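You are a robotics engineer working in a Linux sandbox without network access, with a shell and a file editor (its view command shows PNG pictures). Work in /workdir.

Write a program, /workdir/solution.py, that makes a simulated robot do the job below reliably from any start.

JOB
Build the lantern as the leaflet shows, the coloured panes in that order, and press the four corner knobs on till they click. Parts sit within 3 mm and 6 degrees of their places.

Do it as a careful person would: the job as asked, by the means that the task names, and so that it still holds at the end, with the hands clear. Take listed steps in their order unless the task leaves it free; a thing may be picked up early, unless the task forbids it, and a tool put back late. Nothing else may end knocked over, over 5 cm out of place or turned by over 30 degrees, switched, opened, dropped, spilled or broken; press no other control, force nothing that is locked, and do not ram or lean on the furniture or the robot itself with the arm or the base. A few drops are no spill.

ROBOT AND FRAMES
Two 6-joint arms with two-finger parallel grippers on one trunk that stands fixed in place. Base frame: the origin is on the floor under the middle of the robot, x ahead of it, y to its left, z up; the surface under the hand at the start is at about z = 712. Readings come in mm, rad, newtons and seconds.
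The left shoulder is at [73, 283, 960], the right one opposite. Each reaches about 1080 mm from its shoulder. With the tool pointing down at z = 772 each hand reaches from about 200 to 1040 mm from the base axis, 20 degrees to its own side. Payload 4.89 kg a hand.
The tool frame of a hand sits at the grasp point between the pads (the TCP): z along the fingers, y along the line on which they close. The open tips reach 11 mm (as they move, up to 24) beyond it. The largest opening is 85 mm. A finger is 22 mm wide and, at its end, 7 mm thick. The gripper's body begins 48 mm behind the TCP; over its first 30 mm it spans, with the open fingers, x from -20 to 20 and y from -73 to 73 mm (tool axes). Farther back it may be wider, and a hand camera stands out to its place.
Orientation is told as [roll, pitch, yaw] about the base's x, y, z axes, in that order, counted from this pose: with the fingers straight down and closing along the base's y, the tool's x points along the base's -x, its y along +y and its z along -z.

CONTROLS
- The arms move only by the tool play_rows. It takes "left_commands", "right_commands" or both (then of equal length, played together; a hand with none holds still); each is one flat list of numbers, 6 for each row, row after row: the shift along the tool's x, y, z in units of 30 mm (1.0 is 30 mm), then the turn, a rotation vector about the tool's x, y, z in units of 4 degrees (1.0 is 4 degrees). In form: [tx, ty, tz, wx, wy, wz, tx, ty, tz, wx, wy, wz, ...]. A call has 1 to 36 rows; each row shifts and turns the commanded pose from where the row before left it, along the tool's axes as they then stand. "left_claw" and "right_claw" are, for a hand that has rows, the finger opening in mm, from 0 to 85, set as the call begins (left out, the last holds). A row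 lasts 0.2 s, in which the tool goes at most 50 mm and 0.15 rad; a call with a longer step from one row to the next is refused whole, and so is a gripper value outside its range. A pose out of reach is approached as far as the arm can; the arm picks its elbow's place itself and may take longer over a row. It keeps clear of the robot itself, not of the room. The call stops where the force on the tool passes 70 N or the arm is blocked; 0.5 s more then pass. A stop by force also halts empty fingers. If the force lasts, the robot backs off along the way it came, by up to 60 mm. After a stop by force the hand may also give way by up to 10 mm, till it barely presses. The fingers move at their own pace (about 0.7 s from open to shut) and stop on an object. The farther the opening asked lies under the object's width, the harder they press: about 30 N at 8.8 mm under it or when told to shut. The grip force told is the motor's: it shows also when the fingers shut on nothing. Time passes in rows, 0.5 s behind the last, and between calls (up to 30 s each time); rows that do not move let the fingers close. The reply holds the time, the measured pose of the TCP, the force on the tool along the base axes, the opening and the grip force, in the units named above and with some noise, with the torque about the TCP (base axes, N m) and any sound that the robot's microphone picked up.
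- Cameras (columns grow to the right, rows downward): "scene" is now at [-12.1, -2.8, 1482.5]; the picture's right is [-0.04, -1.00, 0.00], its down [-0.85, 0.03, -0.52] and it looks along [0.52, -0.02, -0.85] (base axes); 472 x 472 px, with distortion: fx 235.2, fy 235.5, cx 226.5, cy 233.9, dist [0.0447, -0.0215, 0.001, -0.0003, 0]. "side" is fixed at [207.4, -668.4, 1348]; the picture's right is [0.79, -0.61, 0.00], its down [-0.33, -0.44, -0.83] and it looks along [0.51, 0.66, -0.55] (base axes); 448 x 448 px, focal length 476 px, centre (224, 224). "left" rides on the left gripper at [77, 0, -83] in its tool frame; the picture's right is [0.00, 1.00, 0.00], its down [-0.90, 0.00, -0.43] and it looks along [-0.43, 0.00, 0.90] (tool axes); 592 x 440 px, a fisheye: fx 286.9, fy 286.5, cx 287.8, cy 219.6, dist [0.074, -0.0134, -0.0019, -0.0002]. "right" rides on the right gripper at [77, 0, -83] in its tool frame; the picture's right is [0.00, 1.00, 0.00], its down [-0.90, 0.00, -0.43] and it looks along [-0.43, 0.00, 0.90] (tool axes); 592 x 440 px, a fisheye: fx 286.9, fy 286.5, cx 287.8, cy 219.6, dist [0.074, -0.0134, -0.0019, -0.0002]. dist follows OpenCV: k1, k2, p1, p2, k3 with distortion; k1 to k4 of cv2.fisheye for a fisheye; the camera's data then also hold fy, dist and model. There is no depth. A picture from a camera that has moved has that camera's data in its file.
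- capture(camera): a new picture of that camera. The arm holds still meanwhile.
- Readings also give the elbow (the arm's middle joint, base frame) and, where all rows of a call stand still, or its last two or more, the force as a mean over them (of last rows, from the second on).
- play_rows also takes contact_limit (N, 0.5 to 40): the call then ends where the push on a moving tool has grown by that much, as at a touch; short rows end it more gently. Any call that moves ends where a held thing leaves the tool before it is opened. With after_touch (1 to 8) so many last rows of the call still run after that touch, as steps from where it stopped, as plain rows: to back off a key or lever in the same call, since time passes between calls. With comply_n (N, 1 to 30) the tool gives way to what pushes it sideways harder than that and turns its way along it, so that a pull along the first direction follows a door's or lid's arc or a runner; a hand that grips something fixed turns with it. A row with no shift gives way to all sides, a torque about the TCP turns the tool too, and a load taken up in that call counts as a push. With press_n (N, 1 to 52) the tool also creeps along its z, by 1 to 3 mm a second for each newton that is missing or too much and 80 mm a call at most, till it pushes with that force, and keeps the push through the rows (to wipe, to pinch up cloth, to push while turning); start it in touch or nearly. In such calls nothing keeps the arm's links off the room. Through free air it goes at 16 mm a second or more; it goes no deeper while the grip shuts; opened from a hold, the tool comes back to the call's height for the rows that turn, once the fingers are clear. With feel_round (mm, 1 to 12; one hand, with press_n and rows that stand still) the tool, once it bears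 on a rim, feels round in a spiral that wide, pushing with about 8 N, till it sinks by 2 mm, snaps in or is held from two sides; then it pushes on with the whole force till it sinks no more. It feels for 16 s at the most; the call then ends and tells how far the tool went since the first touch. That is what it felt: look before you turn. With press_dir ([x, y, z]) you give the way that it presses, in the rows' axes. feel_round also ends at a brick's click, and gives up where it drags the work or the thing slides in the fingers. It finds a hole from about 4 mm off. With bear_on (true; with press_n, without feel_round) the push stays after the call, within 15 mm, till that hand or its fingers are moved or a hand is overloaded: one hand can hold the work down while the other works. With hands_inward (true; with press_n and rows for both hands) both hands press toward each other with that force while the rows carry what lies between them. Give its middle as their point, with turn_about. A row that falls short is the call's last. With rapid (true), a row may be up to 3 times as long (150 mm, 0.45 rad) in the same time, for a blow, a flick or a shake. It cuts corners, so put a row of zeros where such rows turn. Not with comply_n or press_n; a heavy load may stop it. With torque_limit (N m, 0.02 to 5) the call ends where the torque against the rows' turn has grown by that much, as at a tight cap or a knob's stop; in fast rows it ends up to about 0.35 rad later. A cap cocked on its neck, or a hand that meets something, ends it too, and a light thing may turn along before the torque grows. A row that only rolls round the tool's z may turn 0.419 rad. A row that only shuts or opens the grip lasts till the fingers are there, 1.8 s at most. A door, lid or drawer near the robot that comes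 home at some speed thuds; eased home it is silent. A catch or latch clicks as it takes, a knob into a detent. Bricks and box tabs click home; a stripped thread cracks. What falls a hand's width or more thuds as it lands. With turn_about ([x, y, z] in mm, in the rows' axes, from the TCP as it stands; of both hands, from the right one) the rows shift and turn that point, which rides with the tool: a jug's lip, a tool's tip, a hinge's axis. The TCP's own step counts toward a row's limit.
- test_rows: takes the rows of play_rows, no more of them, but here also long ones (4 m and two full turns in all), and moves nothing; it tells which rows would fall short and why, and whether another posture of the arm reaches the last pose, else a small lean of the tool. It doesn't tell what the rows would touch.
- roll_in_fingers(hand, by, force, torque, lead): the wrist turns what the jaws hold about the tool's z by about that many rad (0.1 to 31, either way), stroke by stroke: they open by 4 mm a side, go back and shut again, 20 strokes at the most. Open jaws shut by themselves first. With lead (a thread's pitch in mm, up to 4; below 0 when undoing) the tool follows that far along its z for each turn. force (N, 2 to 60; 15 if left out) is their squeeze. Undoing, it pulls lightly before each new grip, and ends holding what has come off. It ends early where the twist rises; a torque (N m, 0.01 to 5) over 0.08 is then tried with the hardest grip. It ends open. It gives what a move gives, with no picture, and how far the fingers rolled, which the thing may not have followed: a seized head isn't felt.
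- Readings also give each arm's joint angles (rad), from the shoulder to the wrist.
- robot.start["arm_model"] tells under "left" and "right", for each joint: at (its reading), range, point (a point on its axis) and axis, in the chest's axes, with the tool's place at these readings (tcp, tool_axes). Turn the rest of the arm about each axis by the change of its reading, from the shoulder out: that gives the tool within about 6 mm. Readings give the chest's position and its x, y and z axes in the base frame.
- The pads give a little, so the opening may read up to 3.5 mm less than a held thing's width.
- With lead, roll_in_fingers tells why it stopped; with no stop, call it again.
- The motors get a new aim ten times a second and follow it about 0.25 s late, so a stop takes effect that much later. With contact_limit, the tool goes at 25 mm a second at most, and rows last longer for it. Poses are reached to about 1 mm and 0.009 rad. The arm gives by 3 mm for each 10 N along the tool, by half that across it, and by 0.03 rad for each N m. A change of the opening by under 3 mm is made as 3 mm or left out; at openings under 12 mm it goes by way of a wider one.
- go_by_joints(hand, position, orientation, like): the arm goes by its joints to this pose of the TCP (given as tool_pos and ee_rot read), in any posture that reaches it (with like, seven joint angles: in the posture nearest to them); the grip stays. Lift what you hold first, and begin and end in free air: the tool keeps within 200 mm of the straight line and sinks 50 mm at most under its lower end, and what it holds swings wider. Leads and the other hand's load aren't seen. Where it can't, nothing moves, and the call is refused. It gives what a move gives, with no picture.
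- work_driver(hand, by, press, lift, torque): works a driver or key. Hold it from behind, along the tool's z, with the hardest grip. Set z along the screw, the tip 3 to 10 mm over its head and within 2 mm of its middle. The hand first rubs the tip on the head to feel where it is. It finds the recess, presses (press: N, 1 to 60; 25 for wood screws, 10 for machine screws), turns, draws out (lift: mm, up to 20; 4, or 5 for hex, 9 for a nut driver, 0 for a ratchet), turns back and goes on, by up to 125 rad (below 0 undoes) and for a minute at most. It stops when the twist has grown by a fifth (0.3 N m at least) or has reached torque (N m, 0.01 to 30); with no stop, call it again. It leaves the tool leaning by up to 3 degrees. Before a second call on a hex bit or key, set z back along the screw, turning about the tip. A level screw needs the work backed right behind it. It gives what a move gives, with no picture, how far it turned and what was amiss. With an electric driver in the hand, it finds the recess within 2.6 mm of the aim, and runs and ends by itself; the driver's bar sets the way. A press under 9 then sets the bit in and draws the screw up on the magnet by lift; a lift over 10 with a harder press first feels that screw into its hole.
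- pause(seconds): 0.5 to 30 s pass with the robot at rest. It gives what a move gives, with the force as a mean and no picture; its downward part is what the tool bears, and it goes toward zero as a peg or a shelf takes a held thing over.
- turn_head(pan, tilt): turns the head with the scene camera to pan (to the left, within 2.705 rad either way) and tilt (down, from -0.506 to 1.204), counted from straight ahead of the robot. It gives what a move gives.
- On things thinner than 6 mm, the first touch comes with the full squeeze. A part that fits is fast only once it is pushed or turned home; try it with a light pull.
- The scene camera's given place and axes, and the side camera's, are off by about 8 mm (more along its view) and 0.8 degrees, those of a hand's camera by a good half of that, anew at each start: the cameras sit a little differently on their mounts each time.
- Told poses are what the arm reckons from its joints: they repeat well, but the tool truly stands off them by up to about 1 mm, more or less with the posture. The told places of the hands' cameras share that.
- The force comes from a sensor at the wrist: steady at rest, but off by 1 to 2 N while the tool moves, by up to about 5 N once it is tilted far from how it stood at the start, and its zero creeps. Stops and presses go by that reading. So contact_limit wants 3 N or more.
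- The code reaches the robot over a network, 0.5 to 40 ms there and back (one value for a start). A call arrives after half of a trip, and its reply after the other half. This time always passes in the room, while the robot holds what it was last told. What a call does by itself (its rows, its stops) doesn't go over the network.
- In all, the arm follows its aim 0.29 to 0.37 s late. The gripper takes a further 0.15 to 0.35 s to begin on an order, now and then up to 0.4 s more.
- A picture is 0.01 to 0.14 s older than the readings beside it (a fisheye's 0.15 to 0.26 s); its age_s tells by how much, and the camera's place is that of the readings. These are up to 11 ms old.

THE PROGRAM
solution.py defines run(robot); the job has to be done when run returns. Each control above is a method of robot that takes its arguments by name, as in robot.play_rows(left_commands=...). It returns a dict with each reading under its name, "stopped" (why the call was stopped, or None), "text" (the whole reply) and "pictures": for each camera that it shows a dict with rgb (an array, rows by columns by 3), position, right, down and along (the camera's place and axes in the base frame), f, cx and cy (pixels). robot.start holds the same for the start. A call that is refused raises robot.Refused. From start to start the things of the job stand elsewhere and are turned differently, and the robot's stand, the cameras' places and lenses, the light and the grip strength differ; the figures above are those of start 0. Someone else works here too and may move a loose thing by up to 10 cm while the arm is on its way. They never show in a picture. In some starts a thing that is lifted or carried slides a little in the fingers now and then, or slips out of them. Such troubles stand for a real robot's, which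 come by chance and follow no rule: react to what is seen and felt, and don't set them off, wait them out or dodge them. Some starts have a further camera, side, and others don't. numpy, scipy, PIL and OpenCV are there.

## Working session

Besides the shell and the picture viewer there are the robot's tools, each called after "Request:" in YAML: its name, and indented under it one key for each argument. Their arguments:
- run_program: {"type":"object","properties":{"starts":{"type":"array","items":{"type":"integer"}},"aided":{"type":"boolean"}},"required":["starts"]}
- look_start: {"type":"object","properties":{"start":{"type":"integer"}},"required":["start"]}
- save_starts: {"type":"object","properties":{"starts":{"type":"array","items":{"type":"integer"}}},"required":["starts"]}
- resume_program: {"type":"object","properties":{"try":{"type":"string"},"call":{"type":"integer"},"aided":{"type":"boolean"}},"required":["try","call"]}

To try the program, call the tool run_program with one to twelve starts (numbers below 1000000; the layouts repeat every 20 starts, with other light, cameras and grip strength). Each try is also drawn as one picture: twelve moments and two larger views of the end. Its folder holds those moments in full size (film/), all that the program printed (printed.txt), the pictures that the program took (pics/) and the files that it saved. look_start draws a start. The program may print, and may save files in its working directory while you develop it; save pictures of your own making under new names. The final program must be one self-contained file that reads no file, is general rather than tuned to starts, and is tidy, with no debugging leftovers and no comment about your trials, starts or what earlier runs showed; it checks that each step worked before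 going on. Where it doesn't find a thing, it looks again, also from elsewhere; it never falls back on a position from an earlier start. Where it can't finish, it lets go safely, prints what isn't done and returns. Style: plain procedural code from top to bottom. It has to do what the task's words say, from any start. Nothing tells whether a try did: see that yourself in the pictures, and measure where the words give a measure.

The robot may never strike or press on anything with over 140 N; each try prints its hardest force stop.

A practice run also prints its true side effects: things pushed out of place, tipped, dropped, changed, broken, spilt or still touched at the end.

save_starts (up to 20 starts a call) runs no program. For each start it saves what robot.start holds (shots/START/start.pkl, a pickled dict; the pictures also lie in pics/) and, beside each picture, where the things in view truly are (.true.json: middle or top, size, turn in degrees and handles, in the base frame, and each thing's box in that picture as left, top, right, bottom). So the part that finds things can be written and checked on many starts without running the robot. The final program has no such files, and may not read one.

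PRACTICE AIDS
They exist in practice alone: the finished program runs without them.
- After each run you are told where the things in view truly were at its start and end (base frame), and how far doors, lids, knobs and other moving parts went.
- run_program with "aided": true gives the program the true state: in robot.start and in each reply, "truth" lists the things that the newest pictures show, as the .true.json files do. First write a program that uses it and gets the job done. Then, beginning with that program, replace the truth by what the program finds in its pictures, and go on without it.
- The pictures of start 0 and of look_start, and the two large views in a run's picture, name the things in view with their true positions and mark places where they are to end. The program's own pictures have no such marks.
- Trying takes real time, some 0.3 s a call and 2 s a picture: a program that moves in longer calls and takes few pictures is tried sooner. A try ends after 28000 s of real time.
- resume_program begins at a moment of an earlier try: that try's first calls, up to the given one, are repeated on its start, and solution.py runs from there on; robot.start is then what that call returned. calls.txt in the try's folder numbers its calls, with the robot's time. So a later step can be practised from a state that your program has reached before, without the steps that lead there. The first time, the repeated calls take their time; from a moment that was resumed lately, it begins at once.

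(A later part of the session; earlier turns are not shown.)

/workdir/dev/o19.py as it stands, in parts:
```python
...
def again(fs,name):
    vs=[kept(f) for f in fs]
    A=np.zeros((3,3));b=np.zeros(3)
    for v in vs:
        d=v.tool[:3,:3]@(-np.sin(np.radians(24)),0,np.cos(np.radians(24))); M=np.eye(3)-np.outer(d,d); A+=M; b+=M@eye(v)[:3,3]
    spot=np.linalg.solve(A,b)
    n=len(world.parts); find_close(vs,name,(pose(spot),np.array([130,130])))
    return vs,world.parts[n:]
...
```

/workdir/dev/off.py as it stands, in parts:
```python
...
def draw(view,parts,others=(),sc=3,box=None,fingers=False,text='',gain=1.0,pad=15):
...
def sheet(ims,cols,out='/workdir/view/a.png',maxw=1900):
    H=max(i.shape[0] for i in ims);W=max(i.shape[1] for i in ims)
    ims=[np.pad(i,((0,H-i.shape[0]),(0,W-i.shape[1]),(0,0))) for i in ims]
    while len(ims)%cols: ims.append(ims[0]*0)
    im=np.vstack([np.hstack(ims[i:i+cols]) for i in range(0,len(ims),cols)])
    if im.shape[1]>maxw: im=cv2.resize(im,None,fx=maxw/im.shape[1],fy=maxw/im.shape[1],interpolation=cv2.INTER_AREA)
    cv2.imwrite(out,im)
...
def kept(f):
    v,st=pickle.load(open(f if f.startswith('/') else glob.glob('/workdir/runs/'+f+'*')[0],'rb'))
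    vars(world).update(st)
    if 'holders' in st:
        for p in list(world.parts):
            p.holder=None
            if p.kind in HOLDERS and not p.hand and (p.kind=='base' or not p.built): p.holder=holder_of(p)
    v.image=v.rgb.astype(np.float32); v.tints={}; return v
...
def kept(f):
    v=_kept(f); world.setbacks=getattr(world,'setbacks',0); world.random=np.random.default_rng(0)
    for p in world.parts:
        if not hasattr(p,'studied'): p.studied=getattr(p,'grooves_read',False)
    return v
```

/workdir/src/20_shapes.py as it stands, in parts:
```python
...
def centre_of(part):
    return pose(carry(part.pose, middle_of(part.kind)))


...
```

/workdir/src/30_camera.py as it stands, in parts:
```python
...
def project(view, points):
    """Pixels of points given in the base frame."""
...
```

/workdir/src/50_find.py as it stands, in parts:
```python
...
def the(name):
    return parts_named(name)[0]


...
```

```bash
cd /workdir; cat src/70_handle.py
```

```text
# ---------------------------------------------------------------- measuring

def measure_loose(views, part, reach, any_way_up=False):
    """Measures a part that is not yet built in; tells whether it is really there.

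    It is taken to have stayed about where it was, unless the pictures clearly show otherwise.
    """
    starts = similar_poses(part) + (fallen_poses(part.kind, centre_of(part)[:3, 3]) if any_way_up else [])
    stayed = refine(views, part) + 0.08, part.pose
    moved = home_in(views, part, starts, reach), part.pose
    score, part.pose = max(stayed, moved, key=lambda result: result[0])
    note(' loose', part.name, [stayed[0], moved[0]], P(part.pose), tilt_of(part.pose))
    return score > 0.38 or match(views, part, world.parts) > 0.6


def measure_held(view, part, grasp):
    """Measures how a part sits in the fingers now; tells whether it is still there.

    It is taken to have slid towards the tips at most, unless the picture clearly shows more.
    """
    before, pivot = part.pose, grasp.centre
    give = np.array({"light": (0.7, 0.5, 0.7, 2, 2, 0.1), "knob": (0.3, 0.3, 0.6, 0.7, 0.7, 0.1),
                     "roof": (0.7, 0.5, 0.7, 1.5, 1.5, 3)}.get(part.kind, (0.5, 0.3, 0.6, 0.4, 0.4, 0.4)))
    turns = [start for place in (before, grasp.first) for start in turns_of(place, spread_of(12 * (part.kind == "roof"), 2))]
    results = []
    for across, swings, slack, handicap in (((0,), (0,), 1, 0), (spread_of(4, 1), spread_of(15, 1.5), 3, 0.25 if part.kind == "knob" else 0.08)):
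        moves = [slide @ pose(pitch=swing) for slide in shifts(across, (0,), np.arange(-3, 22, slack / 2)) for swing in swings]
        best_pose([view], part, turns, pivot @ np.array(moves) @ inverse(pivot))
        unmoved = np.linalg.norm(step_between(before @ pivot, part.pose @ pivot)[:3]) < 1.8 and part.kind != "roof" and slack == 1
        fit([view], [loose([part], slack * give, before if unmoved else None, pivot)], spans=(4, 3, 2, 2, 2))
        results.append((match([view], part) - handicap, part.pose))
    score, part.pose = max(results, key=lambda result: result[0])
    score *= min(1.0, tint_share([view], part) / 0.4)
    if score < 0.2:
        part.pose = before
    note(' held', part.name, round(score, 2), [r[0] for r in results], D(inverse(grasp.tool) @ pivot, part.pose @ pivot))
    return width_of(grasp.hand) > grasp.grip.shut + (0.7 if score < 0.4 else 0.3)


def measure_fixture(view, fixture):
    """Measures an empty holder, or the base and all that is built on it in one."""
    before = fixture.pose
    if fixture.built:
        parts, level = built_parts(), at_height(upright(before), BOARD_Z + BASE_HEIGHT - 0.5)
    else:
        parts, level = [fixture], None
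        best_pose([view], fixture, [before], shifts(spread_of(4, 1), spread_of(4, 1)), world.parts)
    fit([view], [loose(parts, (1.0, 1.0, 0.7, 0.15, 0.15, 0.4), level)], world.parts, spans=(4, 3, 2, 2))
    note(' lantern', D(before, parts[0].pose), P(parts[0].pose), [round(match([view], part, world.parts), 2) for part in parts])


# ---------------------------------------------------------------- taking a part

def nudge(hand, x=0.0, y=0.0, z=0.0, step=5.0, **options):
    return move(hand, shifted(world.aim[hand], x, y, z), step, **options)


def line_up(hand, goal, **options):
    """Moves to a pose and takes out what is left sideways, in the whole millimetres that the arm can do."""
    if not move(hand, goal, 5, **options):
        return False
    miss = np.round(goal[:2, 3] - tool_of(hand)[:2, 3])
    return not miss.any() or nudge(hand, *miss)


def hover_over(part, goals):
    """Brings a hand above a part, measures the part from there and returns a grasp that suits it, or None."""
    for _ in range(3):
        grasp, planned_for = plan(part, goals), part.pose
        if grasp is None:
            return None
        note('take', part.name, grasp.hand, round(grasp.cost, 1), P(resting(part) @ grasp.tool @ TOOL_DOWN), '->', P(goals[grasp.goal] @ grasp.tool @ TOOL_DOWN))
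        call_up(grasp.hand)
        if not travel(grasp.hand, raised(resting(part) @ grasp.tool, 65), grasp.grip.opening):
            return None
        grasp.views, fallen = [look(grasp.hand)], has_fallen(part)
        keep(part.name + '_h', grasp.views[0])
        if not measure_loose(grasp.views, part, 8, part.kind == "knob" and not part.studied) or has_fallen(part) != fallen:
            return None
        change = step_between(planned_for, part.pose)
        if np.linalg.norm(change[:3]) < 8 and np.linalg.norm(change[3:]) < np.radians(8):
            return grasp
    return None


def straddle(hand, tool):
    """Gets the wide open fingers round a pane that is hardly narrower than they are apart.

    One finger goes down beside it first and pushes it along, while the other comes down over the far edge.
    """
    finger = pose(carry(tool, (0, 42.6, fingertip(85))), yaw_of(tool))

    def stance(aside, lean, up):
        return finger @ pose((0, aside, up), roll=-lean) @ inverse(finger) @ tool

    move(hand, stance(3, 6, 6), 3)
    move(hand, stance(3, 6, -4), 0.8, contact_limit=4)
    floor = carry(tool_of(hand), (0, 42.6, fingertip(85)))[2] - finger[2, 3]
    note('  straddle', floor, force_on(hand))
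    for aside, lean in ((-2, 6), (-3, 3), (-4, 1), (-5, 0)):
        move(hand, stance(aside, lean, floor + 0.7), 1, contact_limit=20)
        note('  straddle', D(tool, tool_of(hand)), force_on(hand))
    nudge(hand, z=-2, step=0.5, contact_limit=10)
    note('  straddle', D(tool, tool_of(hand)), force_on(hand))


def take(part, goals):
    """Picks a part up in a way that suits one of the goals; returns the grasp, or None if it was not taken."""
    grasp = hover_over(part, goals)
    if grasp is None:
        return None
    hand, grip = grasp.hand, grasp.grip
    move(hand, raised(resting(part) @ grasp.tool, 62))
    if move(hand, raised(resting(part) @ grasp.tool, 14 if grip.width == grip.opening else 12), 5, rest=1, contact_limit=8):
        views = grasp.views + [look(hand)]
        keep(part.name + '_g', views[1])
        if (evidence(views[1:], part) > 0.15 and measure_loose(views, part, 3)) or has_fallen(part):
            tool = resting(part) @ grasp.tool
            if grip.width == grip.opening:
                straddle(hand, tool)
            else:
                line_up(hand, raised(tool, 6))
                if not move(hand, raised(world.aim[hand], tool[2, 3] - world.aim[hand][2, 3]), 2, contact_limit=6):
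                    nudge(hand, z=1)
            x, _, z = carry(inverse(tool_of(hand)), tool[:3, 3])
            width = set_claw(hand, grip.shut, 4)
            note(' gripped', width, world.reply[hand + "_finger_force"], force_on(hand), x, z)
            if abs(width - grip.width + 0.5) < 2.5:
                grasp.origin, grasp.holder = resting(part), part.holder
                if part.holder and part.kind != "frame":
                    part.holder.pose = at_height(grasp.origin, part.holder.pose[2, 3])
                grasp.first = pose((x, 0, z)) @ inverse(grasp.tool)
                part.hand, part.holder, part.pose, part.grasp = hand, None, grasp.first, grasp
                nudge(hand, z=26, step=4)
                return grasp
            set_claw(hand, grip.opening)
    move(hand, raised(world.aim[hand], 65), 20)
    return None


# ---------------------------------------------------------------- placing a part

# How far above its seat a part begins to enter, and how far off it may be there.
SEATS = {"post": (TENON, 0.5), "light": (4, 1.2), "pane": (POST_HEIGHT, 0.6), "frame": (16, 1.8), "knob": (7, 0.7),
         "roof": (PLUG, 1.0), "rack": (18, 0.7)}


def offset_from(goal, part):
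    """How far a held part is from a goal, along the axes of the base frame."""
    return (tool_of(part.hand) @ part.pose)[:3, 3] - goal[:3, 3]


def bring_over(part, grasp, fixture, seat, entry):
    """Carries a part to just above its seat, measuring both on the way; tells whether it is still held."""
    hand = grasp.hand
    travel(hand, shifted(fixture.pose @ seat @ grasp.tool, z=entry + 34))
    for height in (entry + 14, entry + 4):
        view = look(hand)
        there = measure_held(view, part, grasp)
        keep(part.name + '_a', view)
        if not there:
            return False
        measure_fixture(view, fixture)
        move(hand, shifted(fixture.pose @ seat @ inverse(part.pose), z=height), 5, rest=1, contact_limit=6)
    return True


def feel_in(part, goal, entry, play, tries):
    """Lowers a held part until it has entered its seat, trying the likeliest places round the measured one."""
    hand = part.hand
    errors = np.array(block(spread_of(3.5, 0.14), spread_of(3.5, 0.14), (0,)))
    along, across = (errors @ tool_of(hand)[:3, :2]).T
    errors, steps = errors[:, :2], np.array(block(range(-5, 6), range(-5, 6), (0,)))[:, :2]
    belief = np.exp(-(along / 0.7) ** 2 - (across / 0.5) ** 2) + 0.04 * np.exp(-(along / 2.0) ** 2 - (across / 1.2) ** 2)

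    def fits(place):
        return np.exp(-(np.abs(errors - place).max(axis=1) / (play + 0.15)) ** 3)

    move(hand, shifted(goal @ inverse(part.pose), z=entry + 2.5), 5, contact_limit=6)
    for _ in range(tries):
        here = offset_from(goal, part)
        step = max(steps, key=lambda step: belief @ fits(here[:2] + step))
        if step.any():
            nudge(hand, *step)
        free = nudge(hand, z=entry - 5 - here[2], step=0.8, contact_limit=5)
        if entry - 3.5 < offset_from(goal, part)[2] < entry - 0.8:
            note('  half', offset_from(goal, part) - (0, 0, entry))
            free = nudge(hand, z=entry - 5 - offset_from(goal, part)[2], step=0.8, contact_limit=9)
        reached = offset_from(goal, part)
        note('  probe', step, free, reached - (0, 0, entry), force_on(hand), D(goal, tool_of(hand) @ part.pose)[3:])
        if reached[2] < entry - 3.2:
            return True
        belief *= 1 - 0.95 * fits(reached[:2])
        nudge(hand, z=3)
    return False


def slide_home(part, goal):
    """Lowers a part that has entered its seat until it bears; where it binds, the hand gives way sideways."""
    hand = part.hand
    for limit in (8, 10, 14, 18):
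        if offset_from(goal, part)[2] > 6:
            nudge(hand, z=4 - offset_from(goal, part)[2], step=3, contact_limit=limit)
        free = nudge(hand, z=-offset_from(goal, part)[2] - 3.5, step=1, contact_limit=limit - 4)
        note(' seated', free, offset_from(goal, part), force_on(hand))
        if offset_from(goal, part)[2] < {"pane": 7, "knob": 4.2}.get(part.kind, 2.2):
            return True
        push = force_on(hand)[:2]
        nudge(hand, *np.sign(push) * (np.abs(push) > 2.5), z=1)
    return False


def let_go(part, grasp):
    part.pose, part.hand = tool_of(grasp.hand) @ part.pose, None
    set_claw(grasp.hand, grasp.grip.opening)
    nudge(grasp.hand, z=50, step=15, rest=1)


def insert(part, grasp, fixture, seat):
    """Brings a held part into its seat on the base or in a holder and lets go; tells whether it got there.

    The hand keeps a part that will not go in.
    """
    entry, play = SEATS[part.kind if fixture.built else fixture.kind]
    for tries in (5, 16):
        if not bring_over(part, grasp, fixture, seat, entry):
            note('LOST', part.name, width_of(grasp.hand))
            let_go(part, grasp)
            return False
        goal = fixture.pose @ seat
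        if feel_in(part, goal, entry, play, tries) and (slide_home(part, goal) or not fixture.built):
            let_go(part, grasp)
            return True
        nudge(grasp.hand, z=entry + 10 - offset_from(goal, part)[2], step=4)
    return False


def set_down(part, grasp, goal):
    """Lowers a held part onto a place until it touches, and lets go."""
    hand = grasp.hand
    if travel(hand, shifted(goal @ grasp.tool, z=20)) and measure_held(look(hand), part, grasp):
        move(hand, shifted(goal @ inverse(part.pose), z=12), 5, contact_limit=4)
        nudge(hand, z=-26, step=1.2, contact_limit=4)
    note('  down', offset_from(goal, part), force_on(grasp.hand), tilt_of(tool_of(hand) @ part.pose))
    let_go(part, grasp)


# ---------------------------------------------------------------- parts that have fallen or stand badly

def clear_places(part, attitude):
    """Poses just above the board where a part has room in an attitude, turned any way; the roomiest and handiest first."""
    heights = height_maps(part)[1]
    rings = [np.array(circle(radius, 1, count=40)) for radius in range(1, 100, 7)]
    spots = carry(world.board, block(range(-115, 60, 25), range(-325, 326, 25), (0,)))
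    rooms = [7 * sum(itertools.takewhile(bool, (headroom(heights, spot + ring) > 0 for ring in rings))) for spot in spots]
    chosen = []
    for room, spot in sorted(zip(rooms, spots), key=lambda item: 0.12 * np.hypot(item[1][0] - 540, item[1][1]) - item[0]):
        if room > 20 and all(np.linalg.norm(spot - other) > 60 for other in chosen):
            chosen.append(spot)
    places = [rested(part.kind, spot, pose(yaw=heading) @ attitude) for spot in chosen[:6] for heading in range(0, 360, 30)]
    outlines = [carry(place, part_points(part.kind)) for place in places]
    return [shifted(place, z=7) for place, points in zip(places, outlines)
            if headroom(heights, points) > -1 and inside_board(points).min() > 5]


def tipped_to(part, angle):
    """A part's attitude after it is tipped the shortest way to an angle from upright."""
    heading = np.degrees(np.arctan2(part.pose[1, 2], part.pose[0, 2]))
    return pose(pitch=angle - tilt_of(part.pose)) @ pose(yaw=-heading) @ part.pose


def move_to(part, places):
    """Takes a part and sets it down at one of some places."""
    if grasp := take(part, places):
        set_down(part, grasp, places[grasp.goal])


def relay(part, places, goals):
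    """Carries a part to one of some places from which it can go on to one of its goals; tells whether there is such a place."""
    ways = pickups(part)
    for place in places if ways else ():
        if plan(part, [place], ways):
            known, part.pose = part.pose, shifted(place, z=-7)
            onward = plan(part, goals)
            part.pose = known
            if onward:
                note('relay', part.name, P(place))
                move_to(part, [place])
                return True
    return False


def make_room(part):
    """Moves a small loose part that lies close beside a part out of the way; tells whether there is one."""
    others = [other for other in world.parts if other.kind in ("knob", "light", "roof") and not other.built and other is not part]
    for other in sorted(others, key=lambda other: apart(other.pose, centre_of(part))):
        if apart(other.pose, centre_of(part)) < 80 and plan(other, places := clear_places(other, other.pose)):
            note('room', other.name)
            move_to(other, places)
            look_again(other)
            return True
    return False


def put_in_rack(pane, grasp, rack, seat):
    """Stands a held pane in a rack, or failing that on the board."""
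    if not insert(pane, grasp, rack, seat) and pane.hand:
        put_aside(pane, grasp)


def put_aside(part, grasp):
    """Sets a held part down on the board just as it is held."""
    maps, points = height_maps(), hand_points(grasp.grip.opening)
    places = clear_places(part, tool_of(grasp.hand) @ part.pose) + [grasp.origin]
    set_down(part, grasp, min(places, key=lambda place: effort(grasp.hand, place @ grasp.tool, points, maps, 50)))


def right_up(part):
    """Stands a fallen part up, or else lays it where and how that can be done next; tells whether there is a way."""
    if part.kind == "pane":
        seats = turns_of(np.eye(4), HALVES) + turns_of(pose((0, 0, PANE_HEIGHT), roll=180), HALVES)
        choices = list(itertools.product(free_holders("pane"), seats))
        goals = [rack.pose @ seat for rack, seat in choices]
        if plan(part, goals):
            if grasp := take(part, goals):
                put_in_rack(part, grasp, *choices[grasp.goal])
            return True
    else:
        for angle in (0,) if part.kind == "post" else (0, 18):
            goals = clear_places(part, tipped_to(part, angle))
            if plan(part, goals):
                move_to(part, goals)
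                return True
    if relay(part, clear_places(part, tipped_to(part, TIPPED[part.kind][0][0])), goals):
        return True
    if relay(part, clear_places(part, part.pose), clear_places(part, tipped_to(part, 86))) or make_room(part):
        return True
    note('NOWAY', part.name, P(part.pose))
    return False


# ---------------------------------------------------------------- building a part in

def sits_right(hand, part, seat):
    """Whether a part that was let go is seen on its seat, from the hand's place or from two more.

    If it is not, finds out where it is.
    """
    base, let_go_at, views = the("base"), part.pose, []
    middle = carry(base.pose @ seat, np.mean(LOOKS[part.kind].core, axis=0))
    for swing in (None, 60, -60):
        view = look(hand) if swing is None else look_at(hand, middle, bearing(hand, middle) + swing, 930, ahead=24)
        if view:
            views.append(view)
            if swing is not None:
                measure_fixture(view, base)
            part.pose, part.built = base.pose @ seat, True
            fit([view], [loose([part], (1, 1, 1, 1, 1, 2))], world.parts)
            score, miss = evidence([view], part), step_between(base.pose @ seat, part.pose)
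            note(' check', part.name, round(score, 2), D(base.pose @ seat, part.pose))
            keep(part.name + '_c', view)
            part.pose, part.built = base.pose @ seat, score > 0.4 and np.linalg.norm(miss[:3]) < 2.5
            if part.built:
                return True
    part.pose = let_go_at
    if not measure_loose(views, part, 9):
        look_again(part)
    return False


def has_clicked():
    return world.sounds.rfind("snap") > world.sounds.rfind("pop")


def press_knob(knob):
    """Presses a knob down with the shut fingertips, harder and harder; tells whether it clicked."""
    top = carry(knob.pose, (0, 0, KNOB[-1][1]))
    stances = [(hand, pose(top, bearing(hand, top), -lean) @ TOOL_DOWN @ pose((0, 0, -fingertip(0))))
               for lean in (0, 8, 16) for hand in sorted(HANDS, key=lambda hand: apart(world.aim[hand], knob.pose))]
    hand, tool = min(stances, key=lambda stance: max(MAX_STRETCH, stretch(stance[0], shifted(stance[1], z=25))))
    call_up(hand)
    for _ in range(2):
        if travel(hand, shifted(tool, z=25), 0):
            line_up(hand, shifted(tool, z=7), rest=2, contact_limit=8)
            nudge(hand, z=-12, step=1, contact_limit=4)
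            for force in (12, 20, 28, 36, 44, 52):
                nudge(hand, rest=5, press_n=force, press_dir=(-tool[2, :3]).tolist())
                note('  press', force, tool_of(hand)[:3, 3] - tool[:3, 3], force_on(hand))
                if has_clicked():
                    break
            nudge(hand, z=25, step=8)
        if has_clicked():
            return True
    return False


def build_in(part, seats):
    """Takes an upright part to one of some seats; tells whether it sits there, or else finds out where it is."""
    goals, world.sounds = [the("base").pose @ seat for seat in seats], ""
    if not plan(part, goals):
        relayed = part.kind != "pane" and relay(part, clear_places(part, tipped_to(part, 0)), goals)
        if relayed or not make_room(part):
            look_again(part)
        return False
    grasp = take(part, goals)
    if grasp and insert(part, grasp, the("base"), seats[grasp.goal]):
        part.built = sits_right(grasp.hand, part, seats[grasp.goal]) and (part.kind != "knob" or press_knob(part))
        return part.built
    if part.hand and part.kind == "pane":
        put_in_rack(part, grasp, grasp.holder or free_holders("pane")[0], np.eye(4))
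    elif part.hand:
        put_aside(part, grasp)
    look_again(part)
    return False


def spare_parts(name):
    return [part for part in parts_named(name) if not part.built]


def install(name, choose):
    """Builds in one part of a name; `choose` names a part and its seats, as poses in the frame of the base."""
    for attempt in range(20):
        world.setbacks = max(0, attempt - 3)
        if not spare_parts(name):
            search(name)
        if not spare_parts(name):
            raise Unfinished(f"no {name} is to be seen")
        standing = [part for part in spare_parts(name) if not has_fallen(part)]
        fallen = next((part for part in spare_parts(name) if has_fallen(part) and (right_up(part) or not standing)), None)
        if fallen:
            look_again(fallen)
        elif build_in(*choose(standing)):
            return
        note('AGAIN', name)
    raise Unfinished(f"a {name} would not go into its place")
```

```bash
cd /workdir; cat src/80_steps.py; cat dev/hook.py dev/inject.py dev/o19.py dev/off.py dev/f.sh dev/sum.py dev/build.sh dev/resume.sh
```

```text
# ---------------------------------------------------------------- the leaflet's steps

PANE_SIDES = {"blue pane": 0, "green pane": -90, "yellow pane": 180, "red pane": 90}
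FRAME_TOP = POST_HEIGHT + FRAME_HEIGHT


def vacant(seats, name):
    taken = [part.pose for part in built_parts() if part.name == name]
    return [seat for seat in seats if all(apart(the("base").pose @ seat, place) > 20 for place in taken)]


def read_grooves(posts):
    """A close look at some posts from three sides, to see which way their grooves face."""
    posts = [post for post in posts if not post.studied]
    if not posts:
        return
    middle = np.mean([post.pose[:3, 3] for post in posts], axis=0) + (0, 0, 50)
    hand = nearest_hand(middle)
    views = [view for yaw in (60, 0, -60) if (view := look_at(hand, middle, yaw, 880, 12, yaw, 24))]
    for i, view in enumerate(views): keep(f'groove{i}', view)
    for post in 2 * posts if views else ():
        post.studied = measure_loose(views, post, 5) and turn_to_grooves(views, post)


def next_post(posts):
    """Pairs posts and corners so that all can be reached with the grooves facing inwards; far corners go first."""
    read_grooves(posts)
    for post in posts:
        read_grooves([post])
    seats = vacant([pose((x, y, 0), 90 * quarter) for quarter, (x, y) in enumerate(CORNERS)], "post")
    plans = [[plan(post, [the("base").pose @ seat]) for seat in seats] for post in posts]
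    costs = np.array([[option.cost if option else 1e3 for option in row] for row in plans])
    pairs = zip(*linear_sum_assignment(costs))
    post, seat = min(pairs, key=lambda pair: (costs[pair] == 1e3, 0.1 * posts[pair[0]].pose[0, 3] - seats[pair[1]][0, 3]))
    return posts[post], [seats[seat]]


def next_knob(knobs):
    """The knob farthest from the robot, while there are still most corners to choose from."""
    corners = vacant([pose((x, y, FRAME_TOP)) for x, y in CORNERS], "knob")
    return max(knobs, key=lambda knob: knob.pose[0, 3]), [seat for corner in corners for seat in turns_of(corner, ALL_ROUND)]


def only(seat, turns):
    return lambda parts: (parts[0], turns_of(seat, turns))


def build():
    for _ in CORNERS:
        install("post", next_post)
    mark('posts')
    install("light", only(pose((0, 0, -4)), ALL_ROUND))
    mark('light')
    for name, side in PANE_SIDES.items():
        install(name, only(pose(yaw=side) @ pose((0, CORNER, 0)), HALVES))
    mark('panes')
    install("frame", only(pose((0, 0, POST_HEIGHT)), QUARTERS))
    mark('frame')
    for _ in CORNERS:
        install("knob", next_knob)
    mark('knobs')
    install("roof", only(pose((0, 0, FRAME_TOP)), QUARTERS))
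    mark('roof')


def look_over():
    """A last look at the lantern from both sides. A part that should show there but does not no longer counts as built in."""
    middle = carry(the("base").pose, (0, 0, 80))
    views = [view for hand, yaw in zip(HANDS, (-50, 50)) if (view := look_at(hand, middle, yaw, 930, 15, yaw, 24))]
    for view in views:
        measure_fixture(view, the("base"))
    note('final', [(part.name, sum(len(outline(view, part, world.parts)[0]) for view in views), round(float(match(views, part, world.parts)), 2)) for part in built_parts()])
    for part in built_parts():
        shows = sum(len(outline(view, part, world.parts)[0]) for view in views) > 60
        part.built = not shows or match(views, part, world.parts) > 0.2


def clear_hands():
    """Sets down what is still held and takes both hands out to the sides."""
    world.bumps = 0
    for part in filter(None, map(held_by, HANDS)):
        put_aside(part, part.grasp)
    for hand in HANDS if parts_named("base") else ():
        park(hand)


def run(robot):
    begin(robot)
    try:
        survey()
        mark('survey')
        build()
        look_over()
    except (Unfinished, robot.Refused) as reason:
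        print("Stopped:", reason)
        note('UNFINISHED', reason)
    try:
        clear_hands()
    except (Unfinished, robot.Refused) as reason:
        print("The hands are not clear:", reason)
    left_over = Counter(KIT) - Counter(part.name for part in built_parts())
    if left_over:
        print("Not built in:", ", ".join(f"{count} x {name}" for name, count in left_over.items()))
    else:
        print("The lantern is built.")

# ---- dev hooks
import pickle, os, time, traceback
np.set_printoptions(precision=2,suppress=True,linewidth=200)
LOG=open('log.txt','w')
CALLS=[0]
def note(*a):
    print(f"[{CALLS[0]}]",*[round(float(x),2) if isinstance(x,(float,np.floating)) else [round(float(y),2) for y in x] if isinstance(x,list) and x and isinstance(x[0],(float,np.floating)) else x for x in a],file=LOG,flush=True)
def P(T):
    r,p,y=Rotation.from_matrix(T[:3,:3]).as_euler('xyz',degrees=True); return np.round(np.r_[T[:3,3],r,p,y],1)
def D(a,b):
    s=step_between(a,b); return np.round(np.r_[s[:3],np.degrees(s[3:])],2)
def state():
    st={k:v for k,v in vars(world).items() if k not in('robot','reply')}
    for p in world.parts:
        if p.grasp is not None: p.grasp.views=None; p.grasp.grip=SimpleNamespace(**p.grasp.grip._asdict()) if hasattr(p.grasp.grip,'_asdict') else p.grasp.grip
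    return st
def keep(name,view):
    v=SimpleNamespace(**{**vars(view),'image':None,'flow':None,'hues':None,'tints':{}})
    pickle.dump((v,state()),open(f"k{CALLS[0]:03d}_{name.replace(' ','_')}.pkl",'wb'))
def mark(name):
    note('MARK',name,'t',world.reply['t'],'cpu',round(time.process_time()))
    pickle.dump(state(),open(f'state_{name}.pkl','wb'))
class Spy:
    def __init__(s,r): s.r=r; s.start=r.start; s.Refused=r.Refused
    def __getattr__(s,n):
        f=getattr(s.r,n)
        def g(**k):
            CALLS[0]+=1
            o=f(**k)
            extra={a:b for a,b in o.items() if a not in s.start and not any(w in a for w in('joints allow','mean force','mean torque','stopped','text','stops so far'))}
            if n!='capture' and (extra or (o['stopped'] and 'contact_limit' not in k)): note('  !!',str(o['stopped'])[:150],str(extra)[:200])
            return o
        return g
_run=run
def run(robot):
    robot=Spy(robot)
    if 'RESUME' in globals():
        world.robot,world.reply=robot,robot.start
        vars(world).update(pickle.loads(RESUME)); CALLS[0]=RESUME_CALL
        resumed()
    else: _run(robot)
# dev only: lets parts fall somewhere on their way, to practise picking them up again
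TRUTH=[[]]; RNG=[None]; DROPS=[0]
def look(hand):
    o=world.robot.capture(camera=hand); TRUTH[0]=o.get('truth',TRUTH[0])
    return make_view(hand,o['pictures'][hand])
def tell(name,near):
    key=name.replace(' pane',' resin').replace('light','tea light').replace('post','lantern post').replace('frame','top frame')
    T=TRUTH[0]; T=T.get('things',T) if isinstance(T,dict) else T
    c=[t for t in T if key in t['name']]
    if c:
        t=min(c,key=lambda t:np.linalg.norm(np.array(t['centre'])-near)); note('TRUE',name,t['centre'],t['yaw'],t['tilt'],'EST',near)
_look_again=look_again
def look_again(part):
    old=list(world.parts); _look_again(part)
    for p in parts_named(part.name):
        if all(p is not q for q in old): tell(p.name,centre_of(p)[:3,3]); note('   tilt',tilt_of(p.pose))
_bring=bring_over
def bring_over(part,grasp,fixture,seat,entry):
    global go
    if RNG[0] is None: RNG[0]=np.random.default_rng(int(abs(world.robot.start['left_tool_pos'][0]*1000))+SALT)
    rng=RNG[0]
    if not fixture.built or hasattr(grasp,'tried') or DROPS[0]>=MAXD or rng.random()>PD[part.kind]:
        grasp.tried=True; return _bring(part,grasp,fixture,seat,entry)
    DROPS[0]+=1; hand=grasp.hand; legs=[]; _go=go
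    go=lambda h,g,step=40.,**k: legs.append(g) or True
    travel(hand,shifted(fixture.pose@seat@grasp.tool,z=entry+34)); go=_go
    pts=[world.aim[hand]]+legs; dur=np.array([0.9+np.linalg.norm(a[:3,3]-b[:3,3])/170 for a,b in zip(pts,pts[1:])])
    t=rng.uniform(0,min(dur.sum(),TMAX))
    for a,b,d in zip(pts,pts[1:],dur):
        if t>=d: go(hand,b); t-=d
        else:
            ps=path(a,b,3); go(hand,ps[int(np.clip((t-.3)/(d-.5),0,1)*(len(ps)-1))]); break
    note('DROPPED',part.name,P(tool_of(hand)@part.pose),'B',P(fixture.pose)[:2])
    set_claw(hand,min(85,grasp.grip.width+5),4); set_claw(hand,grasp.grip.shut,4)
    return False
__name__='x'
exec(open('/workdir/dev/o18.py').read())
import re
def note(*a): pass
def cases(name,runs='0[12][0-9]*'):
    for d in sorted(glob.glob('/workdir/runs/'+runs)):
        if not os.path.exists(d+'/log.txt'): continue
        for l in open(d+'/log.txt'):
            m=re.match(r'\[(\d+)\] TRUE ([a-z ]+) \[(.*?)\] (\S+) (\S+) EST',l)
            if m and m.group(2).endswith(name):
                fs=sorted(glob.glob(f"{d}/k{int(m.group(1)):03d}_{m.group(2).replace(' ','_')}_i?.pkl"))
                if len(fs)>1: yield fs,m.group(2),np.array(eval(m.group(3))),float(m.group(4)),float(m.group(5))
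def again(fs,name):
    vs=[kept(f) for f in fs]
    A=np.zeros((3,3));b=np.zeros(3)
    for v in vs:
        d=v.tool[:3,:3]@(-np.sin(np.radians(24)),0,np.cos(np.radians(24))); M=np.eye(3)-np.outer(d,d); A+=M; b+=M@eye(v)[:3,3]
    spot=np.linalg.solve(A,b)
    n=len(world.parts); find_close(vs,name,(pose(spot),np.array([130,130])))
    return vs,world.parts[n:]
def table(name,runs='0[12][0-9]*',onlybad=False):
    bad=0;n=0;T=time.time()
    for fs,nm,c,yaw,tilt in cases(name,runs):
        vs,ps=again(fs,nm); n+=1
        if not ps: print(fs[0][14:-12],'NONE',tilt); bad+=1; continue
        p=min(ps,key=lambda p:np.linalg.norm(centre_of(p)[:3,3]-c)); e=np.linalg.norm(centre_of(p)[:3,3]-c)
        t=tilt_of(p.pose); b=e>2.2 or (abs(t-tilt)>8 and nm.split()[-1] not in('pane','frame')); bad+=b
        if b or not onlybad: print(fs[0][14:-12],'true',tilt,'est',round(t),'err',round(e,1),'ev',round(evidence(vs,p),2),'BAD'*int(b))
    print(name,'bad',bad,'of',n,round((time.time()-T)/max(n,1),1),'s each')
import glob,pickle,json,os,sys,time
for _f in sorted(glob.glob('/workdir/src/[0-9]*.py')): exec(compile(open(_f).read(),_f,'exec'))
def note(*a): pass
def keep(*a): pass
np.set_printoptions(precision=2,suppress=True,linewidth=170)
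STARTS=[0,3,5,6,10,11,13,18,19]
def truth(s):
    th={}
    for f in glob.glob(f'/workdir/shots/{s%20}/pics/*.true.json'):
        for t in json.load(open(f))['things']: th[(t['name'],tuple(t['centre']))]=t
    return list(th.values())
def true_of(s,name): return [t for t in truth(s) if name in t['name']]
def true_B(s):
    f=true_of(s,'frame')[0]['centre']; return np.array([f[0]+115,f[1]+170,734.])
def view_from(d):
    world.reply=dict(world.reply); world.reply[d['hand']+'_width']=d['width']
    return make_view(d['hand'],d['pic'])
def load(s):
    st=pickle.load(open(f'/workdir/shots/{s}/start.pkl','rb'))
    begin(SimpleNamespace(start=st))
    V={'L':make_view('left',st['pictures']['left']),'R':make_view('right',st['pictures']['right'])}
    for k,d in pickle.load(open(glob.glob(f'/workdir/runs/01[01]_start{s}/views.pkl')[0],'rb')).items(): V[k]=view_from(d)
    return V
def draw(view,parts,others=(),sc=3,box=None,fingers=False,text='',gain=1.0,pad=15):
    px=[project(view,carry(place_in(view,p),outline(view,p,others)[0])) for p in parts]
    allp=np.vstack(px) if px else np.zeros((0,2))
    if box is None: box=[*(allp.min(0)-pad),*(allp.max(0)+pad)] if len(allp) else [0,0,592,440]
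    x0,y0,x1,y1=[int(v) for v in np.clip(box,0,[592,440,592,440])]
    im=cv2.resize(np.clip(view.image[y0:y1,x0:x1,::-1]*gain,0,255).astype(np.uint8),None,fx=sc,fy=sc,interpolation=cv2.INTER_CUBIC)
    f=lambda p:tuple(np.round((p-(x0,y0)+.5)*sc-.5).astype(int).tolist())
    for q,c in zip(px,itertools.cycle([(0,255,0),(255,255,0),(255,0,255)])):
        for p in q: cv2.circle(im,f(p),0 if sc<4 else 1,c,-1)
    if fingers:
        for s_ in view.fingers:
            h=cv2.convexHull(project(view,carry(view.tool,s_.corners)).astype(np.float32))[:,0]
            cv2.polylines(im,[np.array([f(p) for p in h])],True,(0,0,255),1)
    im=np.ascontiguousarray(im[::-1,::-1]); cv2.putText(im,text,(3,14),0,.5,(0,255,255),1)
    return im
def sheet(ims,cols,out='/workdir/view/a.png',maxw=1900):
    H=max(i.shape[0] for i in ims);W=max(i.shape[1] for i in ims)
    ims=[np.pad(i,((0,H-i.shape[0]),(0,W-i.shape[1]),(0,0))) for i in ims]
    while len(ims)%cols: ims.append(ims[0]*0)
    im=np.vstack([np.hstack(ims[i:i+cols]) for i in range(0,len(ims),cols)])
    if im.shape[1]>maxw: im=cv2.resize(im,None,fx=maxw/im.shape[1],fy=maxw/im.shape[1],interpolation=cv2.INTER_AREA)
    cv2.imwrite(out,im)
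def P(T):
    r,p,y=Rotation.from_matrix(T[:3,:3]).as_euler('xyz',degrees=True); return np.round(np.r_[T[:3,3],r,p,y],2)
def D(a,b):
    s=step_between(a,b); return np.round(np.r_[s[:3],np.degrees(s[3:])],2)
def load_cal(s):
    V=load(s); m=pickle.load(open('/workdir/dev/mounts.pkl','rb'))
    for h in HANDS: world.mount[h]=m[s,h]
    return V
def old(f,hand,width=85.2):
    p=pickle.load(open('/workdir/runs/'+f+'.pkl','rb'))
    return view_from(dict(hand=hand,pic=p,width=width))
def hand_of(f):
    p=pickle.load(open('/workdir/runs/'+f+'.pkl','rb')); return 'left' if abs(p['cx']-287.8)<.05 and abs(p['f']-286.9)<.05 and abs(p['cy']-219.6)<.05 else '?'
def kept(f):
    v,st=pickle.load(open(f if f.startswith('/') else glob.glob('/workdir/runs/'+f+'*')[0],'rb'))
    vars(world).update(st)
    if 'holders' in st:
        for p in list(world.parts):
            p.holder=None
            if p.kind in HOLDERS and not p.hand and (p.kind=='base' or not p.built): p.holder=holder_of(p)
    v.image=v.rgb.astype(np.float32); v.tints={}; return v
def refinger(v,w): v.fingers=[solid(s) for s in gripper_solids(w)]
def grasp_of(part):
    best=min(grasps_of(part.kind),key=lambda g:np.linalg.norm(step_between(inverse(g[2]),part.pose)*[.1,.1,.1,57,57,57])+.01*g[0])
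    return SimpleNamespace(centre=best[1],tool=best[2],hand=part.hand)
def loud():
    global note
    def note(*a): print(*[round(float(x),2) if isinstance(x,(float,np.floating)) else np.round(x,2) if isinstance(x,list) else x for x in a])
def pic(run,name):
    d=f'/workdir/runs/{run}/pics/{name}'; p=json.load(open(d+'.json')); p['rgb']=cv2.imread(d+'.png')[:,:,::-1].copy()
    return view_from(dict(hand=name.split('_')[1],pic=p,width=85.2))
def begin_run(run):
    """world for a run, from the start pickle of its layout"""
    s=int(run.split('start')[1]); st=pickle.load(open(f'/workdir/shots/{s%20}/start.pkl','rb')); begin(SimpleNamespace(start=st))
    names=sorted(os.path.basename(f)[:-4] for f in glob.glob(f'/workdir/runs/{run}/pics/*.png') if 'left' in f or 'right' in f)
    return [pic(run,n) for n in names[:6]]
_kept=kept
def kept(f):
    v=_kept(f); world.setbacks=getattr(world,'setbacks',0); world.random=np.random.default_rng(0)
    for p in world.parts:
        if not hasattr(p,'studied'): p.studied=getattr(p,'grooves_read',False)
    return v
f(){ awk -F'[][]' -v a=${2:-0} -v b=${3:-9999} '$2>=a && $2<=b' runs/$1/log.txt | grep -v -E "${4:-lantern|grooves}" | sed 's/  */ /g; s/\[ /[/g; s/\. / /g' | cut -c1-170; }
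import sys,re,glob
for d in sorted(glob.glob(f'/workdir/runs/{sys.argv[1]}_start*'),key=lambda d:int(d.split('start')[1])):
    L=open(d+'/log.txt').read().split('\n'); out=[];n=0;sl=0;hs=[];again=0
    for l in L:
        m=re.match(r'\[(\d+)\] +(\S+) ?(.*)',l)
        if not m: continue
        c,k,r=m.groups()
        if k=='take': n=0;hs=[];sl=0;se=0;hand=r.split(' left')[0]!=r
        if k=='probe': n+=1
        if k=='seated': se+=1
        if k=='held':
            hs.append(float(re.search(r' (-?\d\.\d+) ',' '+r).group(1))); sl=[float(x) for x in r.split('[')[-1].strip(' ]').split()]
        if k=='check':
            name=r.split(' 0')[0].split(' -0')[0]; sc=re.search(r'-?\d\.\d+',r).group(0)
            big=f" slid{np_}" if (np_:=[round(x) for x in sl] if sl and (max(map(abs,sl[:3]))>2 or max(map(abs,sl[3:]))>3) else '') else ''
            out.append(f"{name[:2]}{'L' if hand else 'R'}{n}{'s%d'%se if se>1 else ''}{'(h%.2f)'%min(hs) if hs and min(hs)<.4 else ''}{'(c'+sc+')' if float(sc)<.47 else ''}{big.replace(', ',',')}")
        if k=='press': f=r.split()[0]
        if k=='!!' and 'snap' in r: out.append('*')
        elif k=='!!' and 'left the tool' in r: out.append(f'SLIP@{c}')
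        elif k=='!!' and 'thud' in r and 'None' in r: pass
        elif k=='!!': out.append(f'!!{c}:'+re.sub(r"None|[{}']|hand out of reach, approached as far as the arm can",'',r)[:50])
        if k in('AGAIN','relay','room','NOWAY'): out.append(f'{k.lower()}@{c}')
        if k=='DROPPED': out.append(f'DROP {r[:2]}@{c}')
        if k=='TRUE': out.append('t'+r.split(' EST')[0].split()[-1])
        if k in('UNFINISHED','WRONG'): out.append(f'{k}@{c} {r}')
        if k=='MARK' and 'roof' in r: out.append('DONE '+c+' '+r[5:])
    print(d.split('start')[1]+':',' '.join(out))
#!/bin/bash
cd /workdir; cat src/[0-9]*.py "$@" > solution.py; python3 -m py_compile solution.py && wc -l solution.py
#!/bin/bash
# usage: resume.sh run_dir mark file_with_resumed
cd /workdir
call=$(grep "MARK $2 " runs/$1/log.txt | head -1 | sed 's/\[\([0-9]*\)\].*/\1/')
python3 - <<P > /tmp/r.py
print(open('dev/hook.py').read()); print("RESUME =",repr(open('runs/$1/state_$2.pkl','rb').read())); print("RESUME_CALL = $call"); print(open('$3').read())
P
dev/build.sh /tmp/r.py; echo call $call
```

```bash
cd /workdir; . dev/f.sh; f 022_start40 135 260 | head -90; cat /tmp/g7.py; cat dev/o18.py | head -20
```

```text
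[138] loose light [0.98, 0.9] [525.6 -17.5 717.8 -0.6 -20.8 2.6] 20.76
[141] loose light [0.92, 0.84] [525.5 -17.4 718 -1.4 -20.5 4.9] 20.53
[145] !! stopped in row 5 (right hand): the held thing left the tool; the commanded pose is now the measured one {}
[145] gripped 41.2 1.4 [-0.95 0.92 0.18] 0.13 -0.07
[153] stray light [521.7 -17 ] [21.51 20.8 ] 0.57 [513 -14.5 737.1 -179 55.9 159.6] 124.09
[153] found light 0.57 [513 -14.5 737.1 -179 55.9 159.6]
[153] TRUE light [519.0, -17.0, 735.0] -167.0 20 EST [526.84 -19.97 727.05]
[153] tilt 124.09
[153] AGAIN light
[153] relay light [531.6 -49.8 743.8 -90 89.3 -90 ]
[153] take light left 5.4 [523.6 -18.5 745.3 -0.6 25 -21.5] -> [536.4 -49.7 756.9 -0.7 -9.1 0.1]
[157] loose light [0.76, 0.71] [512.2 -14 738.4 -177.1 58.2 161.8] 121.79
[160] loose light [0.63, 0.58] [512.2 -14.1 738.2 -175.5 57.7 164 ] 122.22
[164] gripped 38.9 9.3 [0.69 -0.67 2.45] 0.85 -0.45
[169] held light 0.65 [0.43, 0.65] [-3.43 -0.36 6.84 -0.39 -0.26 -0.02]
[171] down [0.11 0.17 -7.2 ] [0.4 0.6 0.1] 90.12
[181] stray light [559.7 -47.6] [22.21 20.8 ] 0.62 [551.3 -52.3 740.6 179.6 41 -148.2] 139.02
[181] found light 0.62 [551.3 -52.3 740.6 179.6 41 -148.2]
[181] TRUE light [559.0, -48.0, 736.0] -149.0 0 EST [561.32 -45.97 727.01]
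[181] tilt 139.02
[181] AGAIN light
[181] relay light [531.6 -49.8 743.8 90 89.6 90 ]
[181] take light right 3.1 [557.3 -48.6 746.4 0.3 15 32.1] -> [531.8 -49.9 752.9 0.5 -34 -0.3]
[183] loose light [0.7, 0.55] [549.7 -54 744.1 178.5 46.4 -148.5] 133.55
[186] loose light [0.56, 0.53] [550.2 -53.9 743.7 178.7 44.5 -147.3] 135.44
[190] gripped 37.6 4.9 [0.27 -0.16 -0.1 ] 0.22 0.06
[195] held light 0.2 [0.26, 0.33] [0.22 0 0.06 0 0 0 ]
[197] down [-0.24 0.25 -2.79] [-1 1.7 0.4] 90.05
[206] stray light [566.9 -49.7] [22.02 20.68] 0.64 [557.7 -51.2 740.7 -178.8 38.6 -155.8] 141.36
[206] found light 0.64 [557.7 -51.2 740.7 -178.8 38.6 -155.8]
[206] TRUE light [566.0, -49.0, 736.0] 176.0 0 EST [568.15 -46.97 726.63]
[206] tilt 141.36
[206] AGAIN light
[206] relay light [531.6 -49.8 743.8 -90 88.4 -90 ]
[206] take light right 3.4 [563.9 -48.5 746.2 -1 15 23.1] -> [531.4 -49.6 752.5 -1.9 -36.4 1.1]
[208] loose light [0.73, 0.56] [555.7 -52.3 740.7 -178.6 53.4 -161.3] 126.64
[208] take light right 3.4 [563.8 -49.6 748.1 -0.9 15 17.4] -> [534 -49.5 754.8 -1.7 -21.6 0.6]
[210] loose light [0.71, 0.59] [553.4 -52.7 742.2 167.3 68.1 -175.8] 111.36
[210] take light right 4.3 [563 -50.8 751.8 4.9 14.9 17.2] -> [537.1 -49.5 756.4 -1.6 -6.4 0.2]
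[212] loose light [0.74, 0.64] [553.3 -52.5 742 175.4 68.3 -167.4] 111.59
[215] loose light [0.58, 0.52] [553.3 -52.6 741.6 171.4 68.8 -172 ] 110.94
[218] gripped 37.9 8.1 [0.93 -0.25 0 ] 0.26 0.01
[223] held light 0.6 [0.46, 0.6] [-4.26 -0.23 7.8 -0.03 0.42 0 ]
[225] down [1.45 0.47 -9.4 ] [0.1 0.2 0.2] 89.92
[234] stray light [548.9 -51 ] [21.87 20.92] 0.46 [551.3 -49.1 745.7 179.3 35.6 19 ] 144.35
[234] found light 0.46 [551.3 -49.1 745.7 179.3 35.6 19 ]
[234] TRUE light [548.0, -50.0, 736.0] 161.0 0 EST [541.47 -52.73 731.07]
[234] tilt 144.35
[234] AGAIN light
[234] relay light [549.6 -67.8 743.8 90 89 180 ]
[234] take light left 8.3 [540.4 -52.9 751 -0.7 -35 19.8] -> [549.8 -65.4 756.3 -1 19.4 -90.3]
[237] loose light [0.15, 0.12] [549.8 -49.1 747.3 179.2 37.1 21.2] 142.85
[244] stray light [549.3 -49.7] [21.51 20.8 ] 0.66 [540.7 -48.8 739.5 -178.1 41.5 163 ] 138.48
[244] found light 0.66 [540.7 -48.8 739.5 -178.1 41.5 163 ]
[244] TRUE light [548.0, -50.0, 736.0] 161.0 0 EST [551.93 -52.81 726.03]
[244] tilt 138.48
[244] AGAIN light
[244] relay light [531.6 -49.8 743.8 -90 87.9 -90 ]
[244] take light left 3.1 [547.3 -50.8 744.9 -1.4 10 -18.5] -> [532.1 -49.5 752.5 -2.7 -38.5 1.7]
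[247] loose light [0.74, 0.56] [541.4 -47.7 748 -178.4 34.8 161.4] 145.15
[247] take light left 3.0 [547 -49.6 752.7 -1.4 10 -19.7] -> [531.1 -49.5 751.3 -3 -45.1 2.1]
[249] loose light [0.72, 0.63] [540 -46.9 750.7 -179.9 25.5 156.6] 154.54
[249] take light left 6.0 [546.8 -49.8 755.5 -0.1 25 -23.5] -> [530.5 -49.5 752.5 -2.8 -39.5 1.8]
[251] loose light [0.72, 0.67] [539.1 -46.8 748.3 -179.8 33.9 159.3] 146.07
[258] stray light [548.5 -49.4] [21.51 20.09] 0.56 [543.8 -58.5 738.4 -176.3 55.5 -111.8] 124.37
[258] found light 0.56 [543.8 -58.5 738.4 -176.3 55.5 -111.8]
[258] TRUE light [548.0, -50.0, 736.0] 161.0 0 EST [550.41 -45.15 728.21]
[258] tilt 124.37
[258] AGAIN light
[258] take light left 19.7 [550.5 -43.6 745 3 -45 -116.9] -> [639.2 232.9 744.5 1.6 61.4 29 ]
exec(open('/workdir/dev/o19.py').read())
for n in sys.argv[1:]: table(n,onlybad=True)
exec(open('/workdir/dev/off.py').read()); loud()
import warnings; warnings.simplefilter('ignore')
def inspections(run,name,a,b):
    for f in sorted(glob.glob(f'/workdir/runs/{run}/k*_{name.replace(" ","_")}_i0.pkl')):
        if a<=int(os.path.basename(f)[1:4])<=b: yield sorted(glob.glob(f[:-5]+'*'))
def redo(fs,name):
    vs=[kept(f) for f in fs]
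    # the spot looked at: where the view rays meet
    A=np.zeros((3,3));b=np.zeros(3)
    for v in vs:
        d=v.tool[:3,:3]@(-np.sin(np.radians(24)),0,np.cos(np.radians(24))); M=np.eye(3)-np.outer(d,d); A+=M; b+=M@eye(v)[:3,3]
    spot=np.linalg.solve(A,b)
    n=len(world.parts); t=time.time(); find_close(vs,name,(pose(spot),np.array([130,130]))); print(fs[0][14:],spot,round(time.time()-t),len(world.parts)-n)
    return vs,(world.parts[-1] if len(world.parts)>n else None),spot
if __name__=='__main__':
  ims=[]
  for run,name,a,b in (('020_start5','green pane',335,342),('020_start2','green pane',328,356),('020_start7','green pane',189,200),('020_start13','post',47,80)):
    for fs in inspections(run,name,a,b):
        vs,p,spot=redo(fs,name)
        for v in vs:
```

```bash
cd /workdir; cat > /tmp/l1.py <<'E'
exec(open('/workdir/dev/o19.py').read())
ims=[]
for c in (153,181,244):
    fs=sorted(glob.glob(f'/workdir/runs/022_start40/k{c}_light_i?.pkl'))
    vs,ps=again(fs,'light')
    p=ps[0]
    for v in vs:
        px=project(v,centre_of(p)[:3,3]); ims.append(draw(v,[p],sc=3,box=[px[0]-70,px[1]-70,px[0]+70,px[1]+70],text=str(c)))
v=kept('022_start40/k141_light_g'); p=the('light'); px=project(v,centre_of(p)[:3,3]); ims.append(draw(v,[p],sc=2,box=[px[0]-105,px[1]-105,px[0]+105,px[1]+105],fingers=True))
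v=kept('022_start40/k138_light_h'); p=the('light'); px=project(v,centre_of(p)[:3,3]); ims.append(draw(v,[p],sc=3,box=[px[0]-70,px[1]-70,px[0]+70,px[1]+70],fingers=True))
sheet(ims,4)
E
timeout 300 python3 -u /tmp/l1.py
```

```text
(no output)
```

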